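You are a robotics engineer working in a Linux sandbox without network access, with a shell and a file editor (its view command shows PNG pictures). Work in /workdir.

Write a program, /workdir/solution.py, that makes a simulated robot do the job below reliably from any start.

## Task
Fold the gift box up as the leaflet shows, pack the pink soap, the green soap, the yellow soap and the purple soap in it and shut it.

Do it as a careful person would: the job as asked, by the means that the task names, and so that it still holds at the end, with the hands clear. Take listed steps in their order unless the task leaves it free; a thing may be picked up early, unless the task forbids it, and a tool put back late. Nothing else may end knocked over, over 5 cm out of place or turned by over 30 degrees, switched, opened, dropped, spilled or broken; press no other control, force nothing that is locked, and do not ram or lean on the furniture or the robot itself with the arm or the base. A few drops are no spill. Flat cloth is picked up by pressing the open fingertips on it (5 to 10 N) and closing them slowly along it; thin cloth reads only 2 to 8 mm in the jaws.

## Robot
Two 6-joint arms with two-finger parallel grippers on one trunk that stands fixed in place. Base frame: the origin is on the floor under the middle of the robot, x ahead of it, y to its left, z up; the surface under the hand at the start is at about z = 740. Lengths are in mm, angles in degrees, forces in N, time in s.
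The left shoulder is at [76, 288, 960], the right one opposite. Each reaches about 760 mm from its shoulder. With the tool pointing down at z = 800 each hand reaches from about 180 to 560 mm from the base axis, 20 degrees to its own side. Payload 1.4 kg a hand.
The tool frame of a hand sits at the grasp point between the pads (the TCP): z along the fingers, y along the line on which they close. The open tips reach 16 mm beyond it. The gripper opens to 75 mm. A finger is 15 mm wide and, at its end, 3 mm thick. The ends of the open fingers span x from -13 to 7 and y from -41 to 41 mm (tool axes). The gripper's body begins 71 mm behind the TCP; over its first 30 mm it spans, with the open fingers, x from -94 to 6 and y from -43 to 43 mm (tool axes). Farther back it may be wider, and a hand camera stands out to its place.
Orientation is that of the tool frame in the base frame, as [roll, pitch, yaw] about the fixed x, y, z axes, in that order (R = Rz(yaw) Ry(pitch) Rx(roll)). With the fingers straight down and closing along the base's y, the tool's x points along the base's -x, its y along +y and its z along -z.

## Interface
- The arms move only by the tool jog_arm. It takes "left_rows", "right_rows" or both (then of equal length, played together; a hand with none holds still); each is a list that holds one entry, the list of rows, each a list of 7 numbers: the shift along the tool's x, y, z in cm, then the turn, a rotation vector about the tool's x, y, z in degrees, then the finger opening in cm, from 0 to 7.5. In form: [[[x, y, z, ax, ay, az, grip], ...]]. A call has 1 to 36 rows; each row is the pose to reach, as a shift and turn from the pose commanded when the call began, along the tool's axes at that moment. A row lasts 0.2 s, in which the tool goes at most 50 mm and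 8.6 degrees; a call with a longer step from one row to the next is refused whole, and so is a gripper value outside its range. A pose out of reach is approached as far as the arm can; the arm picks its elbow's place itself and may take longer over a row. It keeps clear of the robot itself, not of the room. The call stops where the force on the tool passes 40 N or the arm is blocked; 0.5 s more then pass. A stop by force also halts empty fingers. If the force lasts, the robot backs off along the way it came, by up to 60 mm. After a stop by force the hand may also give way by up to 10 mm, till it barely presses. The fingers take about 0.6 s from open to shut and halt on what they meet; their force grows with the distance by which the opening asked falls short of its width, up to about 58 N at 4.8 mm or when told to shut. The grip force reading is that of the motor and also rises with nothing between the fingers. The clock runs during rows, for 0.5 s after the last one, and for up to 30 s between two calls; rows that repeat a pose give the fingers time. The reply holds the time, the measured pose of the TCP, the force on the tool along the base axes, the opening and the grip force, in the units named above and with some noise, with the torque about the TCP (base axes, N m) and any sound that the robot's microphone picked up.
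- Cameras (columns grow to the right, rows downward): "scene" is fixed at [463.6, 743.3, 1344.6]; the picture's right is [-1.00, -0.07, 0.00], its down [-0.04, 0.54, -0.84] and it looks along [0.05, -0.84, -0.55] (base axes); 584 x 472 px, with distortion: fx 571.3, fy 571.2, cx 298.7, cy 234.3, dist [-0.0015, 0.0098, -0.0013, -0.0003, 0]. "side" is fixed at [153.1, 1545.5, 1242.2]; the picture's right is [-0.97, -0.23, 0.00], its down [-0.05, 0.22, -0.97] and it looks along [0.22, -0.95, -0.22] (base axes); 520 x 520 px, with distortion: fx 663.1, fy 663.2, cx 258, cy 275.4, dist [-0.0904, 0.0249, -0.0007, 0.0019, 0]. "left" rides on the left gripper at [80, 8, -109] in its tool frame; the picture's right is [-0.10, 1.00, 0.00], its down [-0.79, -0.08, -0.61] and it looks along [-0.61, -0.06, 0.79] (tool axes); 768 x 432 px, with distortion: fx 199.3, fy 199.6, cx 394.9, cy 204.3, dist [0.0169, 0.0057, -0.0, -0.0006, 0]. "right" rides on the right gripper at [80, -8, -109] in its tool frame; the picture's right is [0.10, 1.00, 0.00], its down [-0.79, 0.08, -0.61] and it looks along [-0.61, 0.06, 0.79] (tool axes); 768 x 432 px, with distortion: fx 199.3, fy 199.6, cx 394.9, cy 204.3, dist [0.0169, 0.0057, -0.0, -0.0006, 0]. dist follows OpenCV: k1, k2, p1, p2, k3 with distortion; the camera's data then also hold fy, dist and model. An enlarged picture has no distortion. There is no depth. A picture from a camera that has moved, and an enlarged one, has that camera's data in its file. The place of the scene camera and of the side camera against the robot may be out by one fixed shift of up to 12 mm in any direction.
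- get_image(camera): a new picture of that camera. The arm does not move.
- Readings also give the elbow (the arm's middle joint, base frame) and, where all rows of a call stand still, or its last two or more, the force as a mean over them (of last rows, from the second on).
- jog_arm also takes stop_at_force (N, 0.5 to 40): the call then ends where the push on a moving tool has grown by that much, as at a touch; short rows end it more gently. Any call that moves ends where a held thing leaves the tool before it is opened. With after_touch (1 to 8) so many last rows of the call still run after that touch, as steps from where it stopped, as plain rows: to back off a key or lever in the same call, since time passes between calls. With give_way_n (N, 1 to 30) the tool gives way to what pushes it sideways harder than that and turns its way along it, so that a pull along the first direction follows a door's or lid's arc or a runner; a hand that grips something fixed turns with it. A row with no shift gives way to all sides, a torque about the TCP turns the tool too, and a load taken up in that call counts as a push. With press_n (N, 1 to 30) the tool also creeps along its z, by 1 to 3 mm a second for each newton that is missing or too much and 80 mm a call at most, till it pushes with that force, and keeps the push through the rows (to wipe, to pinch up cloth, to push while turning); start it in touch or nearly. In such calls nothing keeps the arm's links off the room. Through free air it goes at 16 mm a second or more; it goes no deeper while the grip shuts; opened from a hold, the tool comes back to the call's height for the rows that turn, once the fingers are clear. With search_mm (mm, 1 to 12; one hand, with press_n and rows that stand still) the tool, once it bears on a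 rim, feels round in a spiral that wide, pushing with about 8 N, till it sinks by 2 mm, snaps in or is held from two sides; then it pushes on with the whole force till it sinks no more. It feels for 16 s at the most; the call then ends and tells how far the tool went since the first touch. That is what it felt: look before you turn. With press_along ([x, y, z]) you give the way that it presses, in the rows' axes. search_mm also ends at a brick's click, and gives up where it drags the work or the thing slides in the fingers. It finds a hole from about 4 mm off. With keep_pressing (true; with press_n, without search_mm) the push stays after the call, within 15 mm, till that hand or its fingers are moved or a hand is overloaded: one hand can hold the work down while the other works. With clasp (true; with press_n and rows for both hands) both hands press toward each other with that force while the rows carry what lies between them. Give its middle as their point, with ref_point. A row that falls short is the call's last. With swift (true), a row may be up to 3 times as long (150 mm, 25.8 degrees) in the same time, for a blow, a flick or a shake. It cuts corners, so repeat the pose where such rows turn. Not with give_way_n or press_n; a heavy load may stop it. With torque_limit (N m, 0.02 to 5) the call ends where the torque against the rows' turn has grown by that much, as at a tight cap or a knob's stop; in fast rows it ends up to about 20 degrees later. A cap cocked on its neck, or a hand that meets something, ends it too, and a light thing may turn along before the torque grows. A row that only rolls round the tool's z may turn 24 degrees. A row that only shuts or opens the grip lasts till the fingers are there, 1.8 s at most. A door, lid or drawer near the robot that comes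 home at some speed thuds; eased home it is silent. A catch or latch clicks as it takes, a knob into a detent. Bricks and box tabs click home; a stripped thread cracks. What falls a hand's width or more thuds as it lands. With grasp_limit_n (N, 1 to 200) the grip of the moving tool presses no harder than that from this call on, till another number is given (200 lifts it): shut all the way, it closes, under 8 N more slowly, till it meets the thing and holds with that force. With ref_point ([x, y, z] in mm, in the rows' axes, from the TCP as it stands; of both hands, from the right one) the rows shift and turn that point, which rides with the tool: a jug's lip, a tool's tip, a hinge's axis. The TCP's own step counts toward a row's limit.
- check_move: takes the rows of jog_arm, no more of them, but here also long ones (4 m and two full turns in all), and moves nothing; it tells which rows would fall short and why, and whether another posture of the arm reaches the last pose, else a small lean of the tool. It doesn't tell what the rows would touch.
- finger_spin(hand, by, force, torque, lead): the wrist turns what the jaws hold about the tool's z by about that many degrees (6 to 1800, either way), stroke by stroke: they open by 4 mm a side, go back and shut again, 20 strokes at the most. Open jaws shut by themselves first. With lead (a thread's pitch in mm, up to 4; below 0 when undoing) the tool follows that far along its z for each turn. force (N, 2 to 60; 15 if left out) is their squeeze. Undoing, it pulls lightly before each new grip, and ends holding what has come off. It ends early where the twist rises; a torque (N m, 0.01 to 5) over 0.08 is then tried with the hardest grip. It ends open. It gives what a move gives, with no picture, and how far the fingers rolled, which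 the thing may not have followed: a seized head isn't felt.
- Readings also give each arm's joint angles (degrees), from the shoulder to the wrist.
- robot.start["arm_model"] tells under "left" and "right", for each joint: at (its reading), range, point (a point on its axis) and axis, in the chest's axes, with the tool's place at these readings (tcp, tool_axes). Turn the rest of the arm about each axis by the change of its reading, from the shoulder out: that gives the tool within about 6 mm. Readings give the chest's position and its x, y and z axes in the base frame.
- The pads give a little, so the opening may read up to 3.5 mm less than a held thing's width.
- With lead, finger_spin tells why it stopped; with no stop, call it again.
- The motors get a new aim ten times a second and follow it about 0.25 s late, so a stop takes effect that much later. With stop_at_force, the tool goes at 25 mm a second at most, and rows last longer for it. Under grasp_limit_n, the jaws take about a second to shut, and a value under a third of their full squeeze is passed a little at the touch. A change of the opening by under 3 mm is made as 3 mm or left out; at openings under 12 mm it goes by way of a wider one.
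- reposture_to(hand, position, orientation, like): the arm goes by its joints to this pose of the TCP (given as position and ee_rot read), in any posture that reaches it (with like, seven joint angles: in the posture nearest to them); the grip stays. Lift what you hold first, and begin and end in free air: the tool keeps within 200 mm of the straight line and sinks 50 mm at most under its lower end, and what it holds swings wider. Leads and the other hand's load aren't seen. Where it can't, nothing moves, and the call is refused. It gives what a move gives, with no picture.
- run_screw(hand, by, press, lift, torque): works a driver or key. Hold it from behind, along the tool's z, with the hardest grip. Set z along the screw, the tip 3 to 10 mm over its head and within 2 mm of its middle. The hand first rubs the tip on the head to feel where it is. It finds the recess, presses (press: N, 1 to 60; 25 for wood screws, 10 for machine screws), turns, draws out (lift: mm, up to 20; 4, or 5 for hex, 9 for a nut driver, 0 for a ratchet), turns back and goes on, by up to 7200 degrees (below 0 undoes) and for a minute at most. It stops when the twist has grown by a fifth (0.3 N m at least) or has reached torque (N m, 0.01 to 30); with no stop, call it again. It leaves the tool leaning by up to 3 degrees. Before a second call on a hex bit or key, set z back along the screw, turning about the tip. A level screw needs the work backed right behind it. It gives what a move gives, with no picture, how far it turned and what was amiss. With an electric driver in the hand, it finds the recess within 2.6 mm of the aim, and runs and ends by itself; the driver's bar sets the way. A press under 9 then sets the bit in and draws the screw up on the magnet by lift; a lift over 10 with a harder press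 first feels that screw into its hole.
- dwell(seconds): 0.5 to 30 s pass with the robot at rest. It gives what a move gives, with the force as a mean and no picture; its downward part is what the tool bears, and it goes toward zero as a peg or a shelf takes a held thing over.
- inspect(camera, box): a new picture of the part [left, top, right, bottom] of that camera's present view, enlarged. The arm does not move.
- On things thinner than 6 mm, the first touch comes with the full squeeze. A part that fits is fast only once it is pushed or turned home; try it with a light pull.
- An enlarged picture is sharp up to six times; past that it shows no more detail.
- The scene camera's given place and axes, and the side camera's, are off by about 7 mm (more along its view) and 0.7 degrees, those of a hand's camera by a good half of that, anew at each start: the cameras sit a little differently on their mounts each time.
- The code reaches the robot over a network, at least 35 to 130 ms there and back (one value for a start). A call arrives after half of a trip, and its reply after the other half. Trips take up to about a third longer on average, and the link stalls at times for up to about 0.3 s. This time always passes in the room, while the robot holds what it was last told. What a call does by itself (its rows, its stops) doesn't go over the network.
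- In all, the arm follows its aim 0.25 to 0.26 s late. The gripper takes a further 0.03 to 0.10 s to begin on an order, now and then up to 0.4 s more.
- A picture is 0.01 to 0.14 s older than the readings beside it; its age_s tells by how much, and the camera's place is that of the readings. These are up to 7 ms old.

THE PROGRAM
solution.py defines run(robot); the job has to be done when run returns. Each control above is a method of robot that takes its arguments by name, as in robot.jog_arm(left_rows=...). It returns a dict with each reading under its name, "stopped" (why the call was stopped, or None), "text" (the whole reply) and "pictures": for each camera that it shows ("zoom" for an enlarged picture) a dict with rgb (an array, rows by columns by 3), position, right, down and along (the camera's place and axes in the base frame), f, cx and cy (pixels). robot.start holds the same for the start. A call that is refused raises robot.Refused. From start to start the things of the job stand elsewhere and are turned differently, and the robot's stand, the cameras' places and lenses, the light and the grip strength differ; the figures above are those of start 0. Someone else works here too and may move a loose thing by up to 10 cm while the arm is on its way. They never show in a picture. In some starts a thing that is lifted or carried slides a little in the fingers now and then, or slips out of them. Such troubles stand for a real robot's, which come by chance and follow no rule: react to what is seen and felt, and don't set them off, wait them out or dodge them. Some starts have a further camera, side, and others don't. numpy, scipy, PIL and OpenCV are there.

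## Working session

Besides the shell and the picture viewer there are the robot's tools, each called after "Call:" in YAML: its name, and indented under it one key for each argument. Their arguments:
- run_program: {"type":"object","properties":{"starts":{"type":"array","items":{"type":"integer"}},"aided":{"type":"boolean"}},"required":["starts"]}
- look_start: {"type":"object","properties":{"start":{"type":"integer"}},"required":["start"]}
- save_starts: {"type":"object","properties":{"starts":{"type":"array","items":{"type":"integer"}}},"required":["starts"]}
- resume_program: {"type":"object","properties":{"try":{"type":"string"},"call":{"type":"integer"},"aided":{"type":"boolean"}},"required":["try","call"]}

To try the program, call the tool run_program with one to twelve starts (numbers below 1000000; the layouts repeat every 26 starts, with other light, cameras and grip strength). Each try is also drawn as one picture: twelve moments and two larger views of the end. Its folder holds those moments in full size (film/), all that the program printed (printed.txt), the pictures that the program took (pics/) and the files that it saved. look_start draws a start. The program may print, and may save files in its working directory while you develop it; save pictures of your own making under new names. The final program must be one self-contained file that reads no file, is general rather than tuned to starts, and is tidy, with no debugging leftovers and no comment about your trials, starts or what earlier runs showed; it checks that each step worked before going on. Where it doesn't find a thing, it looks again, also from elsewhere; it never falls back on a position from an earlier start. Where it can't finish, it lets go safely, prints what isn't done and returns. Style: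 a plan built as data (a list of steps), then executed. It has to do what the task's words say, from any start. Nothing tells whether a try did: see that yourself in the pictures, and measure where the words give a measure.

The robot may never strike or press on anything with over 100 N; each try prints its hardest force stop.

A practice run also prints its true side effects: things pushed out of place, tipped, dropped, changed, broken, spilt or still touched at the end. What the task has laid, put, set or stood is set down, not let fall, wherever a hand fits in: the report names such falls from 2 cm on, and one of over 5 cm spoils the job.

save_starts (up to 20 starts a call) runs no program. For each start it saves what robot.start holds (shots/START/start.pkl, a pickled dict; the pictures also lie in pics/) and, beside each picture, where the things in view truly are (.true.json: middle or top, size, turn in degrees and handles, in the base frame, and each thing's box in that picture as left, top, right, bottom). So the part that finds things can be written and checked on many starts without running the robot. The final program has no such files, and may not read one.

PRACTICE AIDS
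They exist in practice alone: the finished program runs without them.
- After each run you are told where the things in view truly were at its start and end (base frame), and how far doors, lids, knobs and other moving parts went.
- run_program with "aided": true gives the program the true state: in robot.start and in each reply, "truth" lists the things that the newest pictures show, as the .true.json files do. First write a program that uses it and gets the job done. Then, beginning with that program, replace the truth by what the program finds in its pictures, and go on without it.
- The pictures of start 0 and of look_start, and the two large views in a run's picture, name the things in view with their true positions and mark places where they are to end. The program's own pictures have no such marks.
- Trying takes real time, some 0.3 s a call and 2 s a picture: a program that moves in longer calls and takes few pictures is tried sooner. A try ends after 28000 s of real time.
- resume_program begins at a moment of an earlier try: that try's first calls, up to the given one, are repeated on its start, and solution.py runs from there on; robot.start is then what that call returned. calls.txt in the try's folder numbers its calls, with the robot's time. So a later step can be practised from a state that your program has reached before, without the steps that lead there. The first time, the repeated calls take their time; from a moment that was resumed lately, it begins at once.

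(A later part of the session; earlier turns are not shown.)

View /workdir/tmp/a.png

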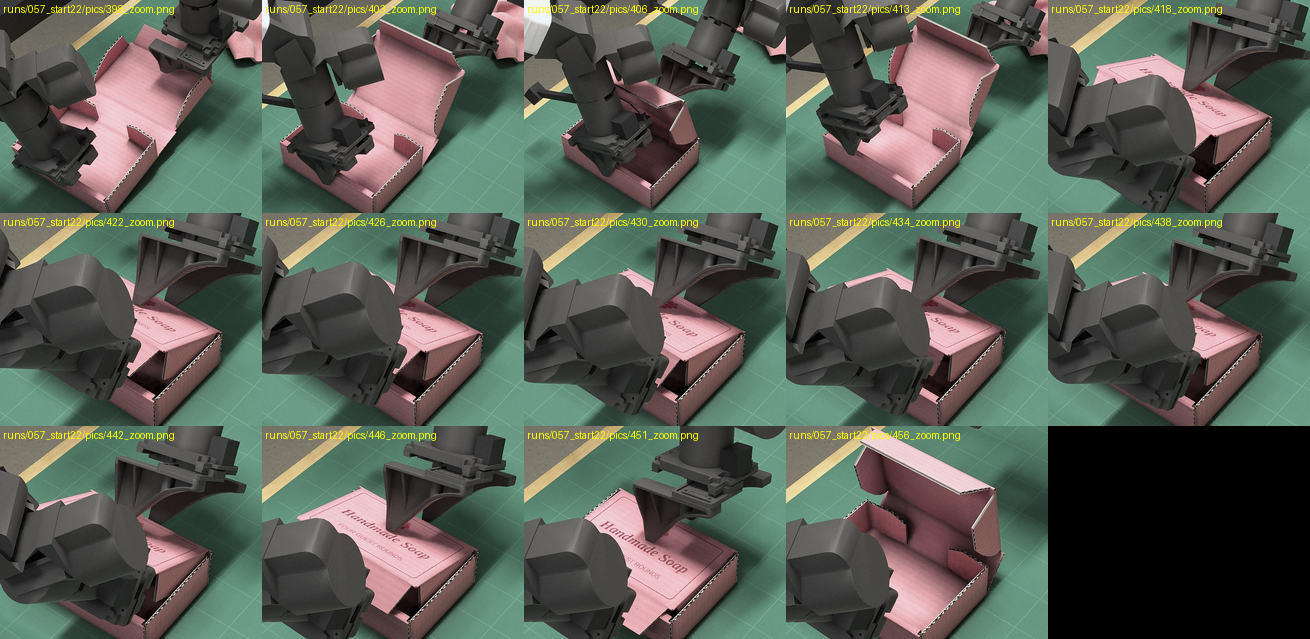

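```bash
cd /workdir; ls dev tmp; cat mk.sh; wc -l dev/*.py
```

```text
dev:
box.py
e1.py
e10.py
e2.py
e3.py
e4.py
e5.py
e6.py
e7.py
e8.py
e9.py
flatfit.py
kin.py
lib0.py
mo.py
ops.py
prim.py
tru.py
two.py

tmp:
a.png
b.png
cal.pkl
cal.py
cal2.py
fing.py
fr.py
geo.py
h.py
h2.py
h3.py
k.py
lagmap.py
map.py
mock.py
ortho.py
ortho_raw.png
pre.py
t.py
t1.py
v.py
#!/bin/bash
# mk.sh eN [run mark]
cat dev/lib0.py dev/kin.py dev/box.py dev/mo.py dev/prim.py dev/two.py > solution.py
python3 - "$2" "$3" <<'PY'
import pickle,sys,glob
out='RES=None\n'
if sys.argv[1]:
    d=glob.glob('runs/'+sys.argv[1]+'*')[0];m=pickle.load(open(f'{d}/mark_{sys.argv[2]}.pkl','rb'))
    out='RES=pickle.loads(%r)\n'%pickle.dumps(m)
    L=[l.split() for l in open(d+'/calls.txt')]
    print(d,[l for l in L if abs(float(l[1])-m['clock'])<.25])
open('solution.py','a').write(out)
PY
cat dev/$1.py >> solution.py
  103 dev/box.py
   24 dev/e1.py
   10 dev/e10.py
   28 dev/e2.py
   21 dev/e3.py
   34 dev/e4.py
   18 dev/e5.py
   12 dev/e6.py
   12 dev/e7.py
   14 dev/e8.py
   10 dev/e9.py
   34 dev/flatfit.py
   33 dev/kin.py
   74 dev/lib0.py
  100 dev/mo.py
   71 dev/ops.py
   67 dev/prim.py
   44 dev/tru.py
  168 dev/two.py
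  877 total
```

```bash
cd /workdir; cat dev/lib0.py dev/kin.py dev/box.py dev/mo.py
```

```text
import numpy as np, pickle, time
from scipy.spatial.transform import Rotation as Rot
np.set_printoptions(suppress=True,precision=1,linewidth=200)
def unit(v):
    v=np.asarray(v,float); return v/np.linalg.norm(v)
def rv(v): return Rot.from_rotvec(np.asarray(v,float),degrees=True).as_matrix()
def logr(R): return Rot.from_matrix(R).as_rotvec(degrees=True)
def rpy(a): return Rot.from_euler('xyz',a,degrees=True).as_matrix()
def frame(z,x):
    z=unit(z);x=np.asarray(x,float);x=unit(x-z*(x@z));return np.stack([x,np.cross(z,x),z],1)
def proj(p,P):
    d=np.asarray(P,float)-p['position']
    z=d@p['along']
    return np.stack([p['cx']+p['f']*(d@p['right'])/z,p['cy']+p['f']*(d@p['down'])/z],-1)
class Rb:
    def __init__(s,robot):
        s.r=robot;s.hist=[];s.last=robot.start
        s.cmd={h:s.pose(h) for h in('left','right')}
        s.grip={h:s.last[h+'_finger_gap'] for h in('left','right')}
        s.grip={h:min(75,g) for h,g in s.grip.items()}
    def pose(s,h): return np.array(s.last[h+'_position'],float),rpy(s.last[h+'_ee_rot'])
    def rows(s,h,way,n_min=1,step=40,turn=7):
        p0,R0=s.cmd[h];p,R=p0,R0;out=[]
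        for (q,Q,g) in way:
            w=logr(R.T@Q)
            n=max(n_min,int(np.ceil(max(np.linalg.norm(q-p)/step,np.linalg.norm(w)/turn))))
            for k in range(1,n+1):
                out.append((p+(q-p)*k/n,R@rv(w*k/n),g))
            p,R=q,Q
        return out
    def play(s,paths,**kw):
        n=max(len(v) for v in paths.values())
        paths={h:v+[v[-1]]*(n-len(v)) for h,v in paths.items()}
        for i in range(0,n,36):
            args={}
            for h,v in paths.items():
                p0,R0=s.cmd[h]
                args[h+'_rows']=[[[*map(float,R0.T@(p-p0)/10),*map(float,logr(R0.T@R)),g/10] for p,R,g in v[i:i+36]]]
            s.last=s.r.jog_arm(**args,**kw)
            for ln in s.last['text'].split('\n'):
                if not ln.startswith(('clock','left_','right_','chest','left joints','right joints')): print('TEXT',ln)
            for h,v in paths.items():
                p,R,g=v[i:i+36][-1];s.cmd[h]=(p,R);s.grip[h]=g
            s.hist.append(({h:(s.cmd[h][0].copy(),s.cmd[h][1].copy()) for h in s.cmd},{k:v for k,v in s.last.items() if k!='pictures'}));pickle.dump(s.hist,open('hist.pkl','wb'))
            if s.last['stopped'] or 'out of reach' in s.last['text']:
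                print('STOP',s.last['stopped'])
                for h in paths: s.cmd[h]=s.pose(h)
                break
        return s.last
    def go(s,h,p=None,R=None,g=None,step=40,turn=7,n=1,**kw):
        p=s.cmd[h][0] if p is None else np.array(p,float)
        R=s.cmd[h][1] if R is None else R
        g=s.grip[h] if g is None else g
        return s.play({h:s.rows(h,[(p,R,g)],n,step,turn)},**kw)
    def show(s,h,tag=''):
        p,R=s.pose(h);c,C=s.cmd[h]
        print(tag,h[0],'cmd',c,'err',p-c,logr(R@C.T),'F',np.array(s.last[h+'_ft_force']),'gap',s.last[h+'_finger_gap'])
    def zoom(s,P,r,cam='scene'):
        p=s.r.start['pictures'].get(cam) if not hasattr(s,'cam_'+cam) else getattr(s,'cam_'+cam)
        if p is None:
            p=s.r.get_image(camera=cam)['pictures'][cam];setattr(s,'cam_'+cam,p)
        u=proj(p,P);k=p['f']*r/np.linalg.norm(np.array(P)-p['position'])
        H,W=p['rgb'].shape[:2]
        box=[int(max(0,u[0]-k*1.2)),int(max(0,u[1]-k)),int(min(W-1,u[0]+k*1.2)),int(min(H-1,u[1]+k))]
        out=s.r.inspect(camera=cam,box=box);s.truth=out.get('truth')
        return out['pictures']['zoom']
def angles(truth):
    return {t['name'][9:]:t['now'] for t in truth if 'now' in t and abs(t['now'])>0.5}
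def boxpose(truth):
    for t in truth:
        if t['name']=='gift box': return t['centre'],t['yaw'],t['tilt']
_logf=open('log.txt','w')
def print(*a):
    _logf.write(' '.join(str(x) for x in a)+'\n');_logf.flush()
SIDE={'left':-1,'right':1}
LIMITS=np.array([[-148,173],[-88,118],[2,175],[-88,88],[2,178],[-118,118]],float)
WRIST=np.array([-44.2,0,-166.1])
def chain(h,q):
    """Joint points, joint axes and the tool pose for six joint angles."""
    s=SIDE[h];base=np.array([60.,-300*s,960])
    yaw=np.radians(s*q[0]);er=np.array([np.cos(yaw),np.sin(yaw),0]);ez=np.array([0,0,1.]);en=np.cross(ez,er)
    d=lambda a:np.sin(np.radians(a))*er+np.cos(np.radians(a))*ez
    p2=base+20*er;p3=p2+264*d(q[1]);p4=p3+252.3*d(q[1]+q[2]-13.76)
    ph=q[1]+q[2]+q[3];w=p4+74.2*d(ph);a5=d(ph-90)
    z=rv(-s*(q[4]-90)*a5)@d(ph);x=rv(s*q[5]*z)@(-a5)
    R=np.stack([x,np.cross(z,x),z],1)
    return np.array([base,p2,p3,p4,w,w]),np.array([s*ez,en,en,en,-s*a5,s*z]),w-R@WRIST,R
def ik(h,p,R):
    """Elbow-up joint angles for a TCP pose, or None out of reach."""
    s=SIDE[h];w=p+R@WRIST-np.array([60.,-300*s,960])
    yaw=np.arctan2(w[1],w[0]);er=np.array([np.cos(yaw),np.sin(yaw),0]);ez=np.array([0,0,1.]);en=np.cross(ez,er)
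    z=R[:,2];ph=np.arctan2(z@er,z[2])%(2*np.pi)
    beta=np.degrees(np.arcsin(np.clip(z@en,-1,1)))
    r=w@er-20-74.2*np.sin(ph);u=w[2]-74.2*np.cos(ph)
    c=(r*r+u*u-264**2-252.3**2)/(2*264*252.3)
    if abs(c)>1: return None
    e=np.arccos(c);q2=np.degrees(np.arctan2(r,u)-np.arctan2(252.3*np.sin(e),264+252.3*c));q3=np.degrees(e)+13.76
    x0=np.cos(ph)*er-np.sin(ph)*ez
    g=np.degrees(np.arctan2(np.cross(x0,R[:,0])@z,x0@R[:,0]))
    return np.array([s*np.degrees(yaw),q2,q3,np.degrees(ph)-q2-q3,90-s*beta,s*g])
def margin(h,p,R):
    q=ik(h,p,R)
    if q is None: return -99.
    return min((q-LIMITS[:,0]).min(),(LIMITS[:,1]-q).min(),q[2]-25)
def jac(h,q,at=None):
    P,A,p,R=chain(h,q);at=p if at is None else at
    return np.vstack([np.cross(A,at-P).T/1000,A.T])
import cv2
from scipy.ndimage import map_coordinates
CARD=2.8
def _both(half): return half+[(-x,y) for x,y in half[::-1]]
def _flip(pts): return [(-x,y) for x,y in pts[::-1]]
_SIDE=[(86.5,-59),(134.7,-59),(134.7,59),(86.5,59)]
_FEAR=[(89.9,-59),(89.9,-118.7),(122.9,-118.7),(132.8,-98.7),(132.8,-59)]
_BEAR=[(132.8,59),(132.8,94.1),(122.9,113.8),(89.9,113.8),(89.9,59)]
_WING=[(82,116.4),(89.5,117.8),(97.9,123),(106.2,131.8),(114.2,144.1),(122.2,160.4),(122.2,201),(82,216.8)]
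# name: (parent, a point of the crease, axis of the fold, outline in the flat blank)
PANELS={
 'base':(None,(0,0),(1,0),_both([(86.5,-61.6),(86.5,61.6)])),
 'front':('base',(0,-61.6),(-1,0),_both([(88.1,-110.3),(88.1,-66),(86.6,-61.6)])),
 'top':('front',(0,-109.7),(-1,0),_both([(83.7,-116.5),(84,-110.3)])),
 'inner':('top',(0,-116.5),(-1,0),_both([(31,-163.5),(32.8,-166.5),(63.6,-166.5),(65.3,-163.5),(81,-163.5),(83.7,-116.5)])),
 'back':('base',(0,61.6),(1,0),_both([(86.6,61.6),(86.6,110.6)])),
 'lid':('back',(0,109.6),(1,0),_both([(83,110.6),(83,223.6)])),
 'flap':('lid',(0,222.6),(1,0),_both([(77.3,223.6),(65.7,262.9)])),
 'side+':('base',(86.5,0),(0,-1),_SIDE),'side-':('base',(-86.5,0),(0,1),_flip(_SIDE)),
 'fear+':('side+',(0,-58.3),(-1,0),_FEAR),'fear-':('side-',(0,-58.3),(-1,0),_flip(_FEAR)),
 'bear+':('side+',(0,58.1),(1,0),_BEAR),'bear-':('side-',(0,58.1),(1,0),_flip(_BEAR)),
 'wing+':('lid',(81.9,0),(0,-1),_WING),'wing-':('lid',(-81.9,0),(0,1),_flip(_WING))}
SLOTS=[[(29.3,-57.6),(29.3,-53.1),(66,-53.1),(66,-57.6)]];SLOTS.append(_flip(SLOTS[0]))
NAMES=list(PANELS)
def rot(v):
    return cv2.Rodrigues(np.radians(np.asarray(v,float)))[0]
def fold(angles):
    """Pose (R, t) of each panel in the box frame; a flat point has z = 0 in the card's middle."""
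    out={}
    for n,(parent,at,axis,_) in PANELS.items():
        if parent is None: out[n]=(np.eye(3),np.array([0,0,CARD/2]));continue
        R=rot(np.array([*axis,0.])*angles.get(n,0.));c=np.array([*at,0.]);Rp,tp=out[parent]
        out[n]=(Rp@R,tp+Rp@(c-R@c))
    return out
def inside(poly,P):
    poly=np.asarray(poly,float);a=poly;b=np.roll(poly,-1,0)
    x,y=P[...,0,None],P[...,1,None]
    with np.errstate(divide='ignore',invalid='ignore'):
        hit=((a[:,1]>y)!=(b[:,1]>y))&(x<a[:,0]+(y-a[:,1])*(b[:,0]-a[:,0])/(b[:,1]-a[:,1]))
    return hit.sum(-1)%2==1
def _samples(step=4.):
    rows=[]
    for k,n in enumerate(NAMES):
        for poly in [PANELS[n][3]]+(SLOTS if n=='base' else []):
            for a,b in zip(np.array(poly,float),np.roll(np.array(poly,float),-1,0)):
                L=np.linalg.norm(b-a);d=(b-a)/L;out=np.array([d[1],-d[0]])
                if L<4: continue
                m=max(1,int((L-3)/step))
                for s in (np.arange(m)+.5)/m:
                    p=a+d*(1.5+s*(L-3))
                    other=[j for j,o in enumerate(NAMES) if o!=n and inside(PANELS[o][3],p+out*.4)]
                    rows.append((k,*p,*out,other[0] if other else -1))
    return np.array(rows)
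EDGES=_samples()
def project(pic,C):
    """Pixels of points given in the camera's own axes."""
    z=np.maximum(C[...,2],1e-3);x=C[...,0]/z;y=C[...,1]/z
    if 'dist' in pic:
        k1,k2,p1,p2,k3=pic['dist'];r=np.minimum(x*x+y*y,8);g=1+r*(k1+r*(k2+r*k3))
        x,y=x*g+2*p1*x*y+p2*(r+2*x*x),y*g+p1*(r+2*y*y)+2*p2*x*y
    return np.stack([pic['cx']+pic['f']*x,pic['cy']+pic.get('fy',pic['f'])*y],-1)
def cam_pose(pic):
    u,_,v=np.linalg.svd(np.stack([pic['right'],pic['down'],pic['along']],1))
    return np.array(pic['position'],float),u@v
def hand_parts(gap):
    """Convex pieces of a hand in its tool frame."""
    parts=[]
    for s in(-1,1):
        prof=[(16,-6,2.5),(-14,-31,8),(-42,-56,17),(-62,-92,25),(-73,-94,25)]
        for a,b in zip(prof,prof[1:]):
            parts.append(np.array([(x,s*(gap/2+y),z) for z,x0,t in(a,b) for x in(x0,6.5) for y in(0,t)]))
    w=max(50,gap/2+25)
    parts.append(np.array([(x,y,z) for x in(-94,8) for y in(-w,w) for z in(-71,-95)]))
    parts.append(np.array([(-44+36*np.cos(a),36*np.sin(a),z) for a in np.arange(8)*np.pi/4 for z in(-95,-270)]))
    return parts
def hand_mask(pic,hands,grow):
    """Pixels covered by hands, given as (TCP, axes, gap) in the camera's own axes."""
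    m=np.zeros(pic['rgb'].shape[:2],np.uint8)
    for p,R,gap in hands:
        for part in hand_parts(gap):
            C=part@R.T+p
            if (C[:,2]>8).sum()<3: continue
            C[:,2]=np.maximum(C[:,2],8)
            cv2.fillConvexPoly(m,cv2.convexHull(np.clip(project(pic,C),-3000,3000).astype(np.int32)),1)
    return cv2.dilate(m,np.ones((2*grow+1,)*2,np.uint8))>0
def edge_points(poses,eye,sel=slice(None),sides=None):
    E=EDGES[sel];k=E[:,0].astype(int)
    R=np.array([poses[n][0] for n in NAMES])[k];t=np.array([poses[n][1] for n in NAMES])[k]
    mid=R[:,:,0]*E[:,1,None]+R[:,:,1]*E[:,2,None]+t
    if sides is None: sides=np.sign(((eye-mid)*R[:,:,2]).sum(1))
    out=R[:,:,0]*E[:,3,None]+R[:,:,1]*E[:,4,None]
    return mid+R[:,:,2]*(sides*CARD/2)[:,None],out,R[:,:,2],sides
def hidden(poses,eye,P,skip=None,clear=2.):
    h=np.zeros(len(P),bool);D=P-eye;L=np.linalg.norm(D,axis=1)
    for k,n in enumerate(NAMES):
        R,t=poses[n];e=R.T@(eye-t);d=D@R
        with np.errstate(divide='ignore',invalid='ignore'):
            s=(np.sign(e[2])*CARD/2-e[2])/d[:,2]
        c=(s>0)&(s*L<L-clear)
        if skip is not None: c&=skip!=k
        i=np.flatnonzero(c)
        if len(i): h[i]|=inside(PANELS[n][3],e[:2]+d[i,:2]*s[i,None])
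    return h
OFF={'left':np.array([-0.25,1.14,-1.4,3.04,1.57,2.09]),'right':np.array([-0.18,0.18,-0.5,2.33,1.21,0.01])}
FLEX=np.array([0,0,-.1,.7,.6,0]);GIVE=np.array([.05,.05,.05,.7,.6,.5])
STIFF=np.radians([78,78,78,10.5,10.5,10.5])
BAND=np.array([.15,.45,.5,.35,.2,.2])
ZFIX={'left':0.,'right':3.}
UP=np.array([0,0,1.]);TIP=np.array([0,0,16.]);ZERO=np.zeros(3)
TN={'front wall':'front','wall top':'top','inner wall':'inner','back wall':'back','lid':'lid','lid flap':'flap','right side':'side+','left side':'side-','right front ear':'fear+','left front ear':'fear-','right back ear':'bear+','left back ear':'bear-','right lid wing':'wing+','left lid wing':'wing-'}
def grav(h,q):
    P,A,p,R=chain(h,q)
    ms=[(1,(P[1]+P[2])/2,1.2),(2,(P[2]+P[3])/2,0.95),(3,P[3]*.3+P[4]*.7,0.45),(5,p+R@[-44,0,-110],0.9)]
    return np.array([sum(m*9.81*(np.cross(c-P[j],[0,0,-1])@A[j])/1000 for k,c,m in ms if k>=j) for j in range(6)])
def cs(a): return np.cos(np.radians(a)),np.sin(np.radians(a))
class Wp:
    """tool point `at` (tool axes) at place p, axes R, gap g, pushing with force F and torque T"""
    def __init__(s,p,R,g,at=TIP,F=ZERO,T=ZERO): s.p=np.array(p,float);s.R=R;s.g=g;s.at=np.array(at,float);s.F=np.array(F,float);s.T=np.array(T,float)
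    @property
    def tcp(s): return s.p-s.R@s.at
    def but(s,**k): return Wp(**{**{n:getattr(s,n) for n in("p","R","g","at","F","T")},**k})
    def moved(s,c,B,flip=1):
        f=np.array([flip,flip,1.]);return Wp(c+B@s.p,B@s.R*f,s.g,s.at*f,B@s.F,B@s.T)
    def toward(s,o,t):
        m=lambda a,b:a+(b-a)*t
        return Wp(m(s.p,o.p),s.R@rv(logr(s.R.T@o.R)*t),m(s.g,o.g) if o.g else 0,m(s.at,o.at),m(s.F,o.F),m(s.T,o.T))
def axes(z,y):
    z=unit(z);y=np.asarray(y,float);y=unit(y-z*(y@z));return np.stack([np.cross(y,z),y,z],1)
HULL=np.array([(x,y,z) for x,w,z in((105,25,-85),(105,25,-135),(-94,55,-71),(8,55,-71),(-90,40,-200),(0,40,-200)) for y in(-w,w)])
def fit(h,w):
    V=HULL@w.R.T+w.tcp;return min(margin(h,w.tcp,w.R),(V[:,0].min()-170)/2,V[:,2].min()-755)
class Dev(Rb):
    def __init__(s,robot):
        Rb.__init__(s,robot);s.A={n:0. for n in NAMES};s.flip={'left':1,'right':1}
        s.aim={h:Wp(*s.true(h),s.grip[h],ZERO) for h in s.cmd};s.way={h:np.zeros(6) for h in s.cmd}
        if RES: s.__dict__.update({k:v for k,v in RES.items() if k!='aim'});s.aim={h:Wp(**d) for h,d in RES['aim'].items()}
        s.look()
    def mark(s,name):
        print('== MARK',name,s.last['clock']);pickle.dump(dict(cmd=s.cmd,A=s.A,grip=s.grip,clock=s.last['clock'],flip=s.flip,way=s.way,aim={h:w.but().__dict__ for h,w in s.aim.items()}),open(f'mark_{name}.pkl','wb'))
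    def load(s,h,w):
        q=ik(h,w.tcp,w.R);return jac(h,q,w.p).T@np.r_[w.F,w.T]
    def true(s,h):
        q=ik(h,*s.pose(h));tau=s.load(h,s.aim[h]) if hasattr(s,'aim') else 0
        p,R=chain(h,q+OFF[h]+FLEX*grav(h,q)-GIVE*tau)[2:];return p+R[:,2]*ZFIX[h],R
    def joints(s,h,w):
        q=ik(h,w.tcp-w.R[:,2]*ZFIX[h],w.R)
        if q is None or margin(h,w.tcp,w.R)<-3: print('UNREACHABLE',h,w.tcp,q);raise SystemExit
        return q-OFF[h]-FLEX*grav(h,q),s.load(h,w)
    def plan(s,h,way,step,turn):
        out=[];a=s.aim[h];q0,_=s.joints(h,a)
        for w in way:
            n=max(1,int(np.ceil(max(np.linalg.norm(w.p-a.tcp-a.R@w.at)/step,np.linalg.norm(logr(a.R.T@w.R))/turn,np.linalg.norm(w.F-a.F)/7,abs(w.g-a.g)/step/1.2*(w.g>0)))))
            for k in range(1,n+1):
                v=a.toward(w,k/n);q,tau=s.joints(h,v);d=q-q0;q0=q
                s.way[h]=np.where(abs(d)>.03,np.sign(d),s.way[h])
                dq=tau*(1/STIFF+GIVE);pp,RR=chain(h,q+dq)[2:];dq*=min(1,CAP[0]/(1e-6+np.linalg.norm(pp-v.tcp)),CAP[1]/(1e-6+np.linalg.norm(logr(RR@v.R.T))))
                out.append((*chain(h,q+dq+BAND*.8*s.way[h])[2:],v.g))
            a=w
        s.aim[h]=a;return s.rows(h,out,step=45,turn=8)
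    def send(s,ways,step=12,turn=5,**kw):
        s.play({h:s.plan(h,w,step,turn) for h,w in ways.items()},**kw);s.upd(False)
        if 'out of reach' in s.last['text']: raise SystemExit
        if s.last['stopped']: raise SystemExit
        if 0:
            for h in ways: s.aim[h]=s.aim[h].but(F=ZERO,T=ZERO);s.aim[h]=Wp(*s.true(h),s.grip[h],ZERO)
    def relax(s,h,at=None):
        p,R=s.true(h);a=s.aim[h];at=a.at if at is None else np.array(at,float);s.aim[h]=a.but(p=p+R@at,at=at,g=s.last[h+'_finger_gap']);return s.aim[h]
    def W(s,h,way,flip=None): return [w.moved(s.c,s.B,flip or s.flip[h]) for w in way]
    def run(s,h,way,**kw): s.send({h:s.W(h,way)},**kw)
    def pick(s,h,way):
        sc={f:min(fit(h,w) for w in s.W(h,way,f)) for f in(1,-1)};s.flip[h]=max(sc,key=sc.get)
        if max(sc.values())<10: print('   flips',{k:round(float(v)) for k,v in sc.items()})
    def travel(s,h,w,high=110,world=False):
        if not world: w=s.W(h,[w])[0]
        def lifted(v):
            for z in np.arange(740+high,v.p[2],-5):
                u=v.but(p=np.r_[v.p[:2],z])
                if margin(h,u.tcp,u.R)>2: return u
            return v
        a=lifted(s.aim[h].but(F=ZERO,T=ZERO));b=lifted(w)
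        q0,q1=ik(h,a.tcp,a.R),ik(h,b.tcp,b.R);mid=[]
        for k in range(1,7):
            q=q0+(q1-q0)*k/6
            while k<6 and chain(h,q)[2][2]<740+high+10: q[1]-=1
            mid.append(Wp(*chain(h,q)[2:],w.g,ZERO))
        s.send({h:[a]+mid+[w]},step=35,turn=7)
    def look(s,cam='scene'):
        s.r.get_image(camera=cam);s.last=s.r.dwell(seconds=.5);s.upd()
    def wait(s,t):
        s.last=s.r.dwell(seconds=t);s.upd(False)
    def snap(s,p=(0,0,20),r=150,cam='scene'):
        s.zoom(s.c+s.B@np.array(p,float),r,cam)
    def upd(s,pose=True):
        for t in s.last['truth']:
            n=t['name'][9:]
            if n in TN: s.A[TN[n]]=t['now']
            if t['name']=='gift box':
                s.tc=np.array([*t['centre'][:2],740.]);s.tilt=t['tilt'];s.yaw=t['yaw']
                if pose: s.c=s.tc;s.B=rot([0,0,t['yaw']])
    def st(s,tag,h='left',only=None):
        p,R=s.true(h);w=s.aim[h];f=lambda v:'[%.0f %.0f %.0f]'%tuple(rot([0,0,-s.yaw])@v)
        print(tag,h[0],'at',f(p+R@w.at-s.tc),'lag',f(w.p-p-R@w.at),f(logr(w.R@R.T)),'F',f(-np.array(s.last[h+'_ft_force'])),'g',s.last[h+'_finger_gap'],'|',' '.join('%s=%.0f'%(n,a) for n,a in s.A.items() if (n in only if only else abs(a)>2.5)),'|','%.0f %.0f %.0f'%(*s.tc[:2],s.yaw),s.tilt or '')
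CAP=[105,23]
```

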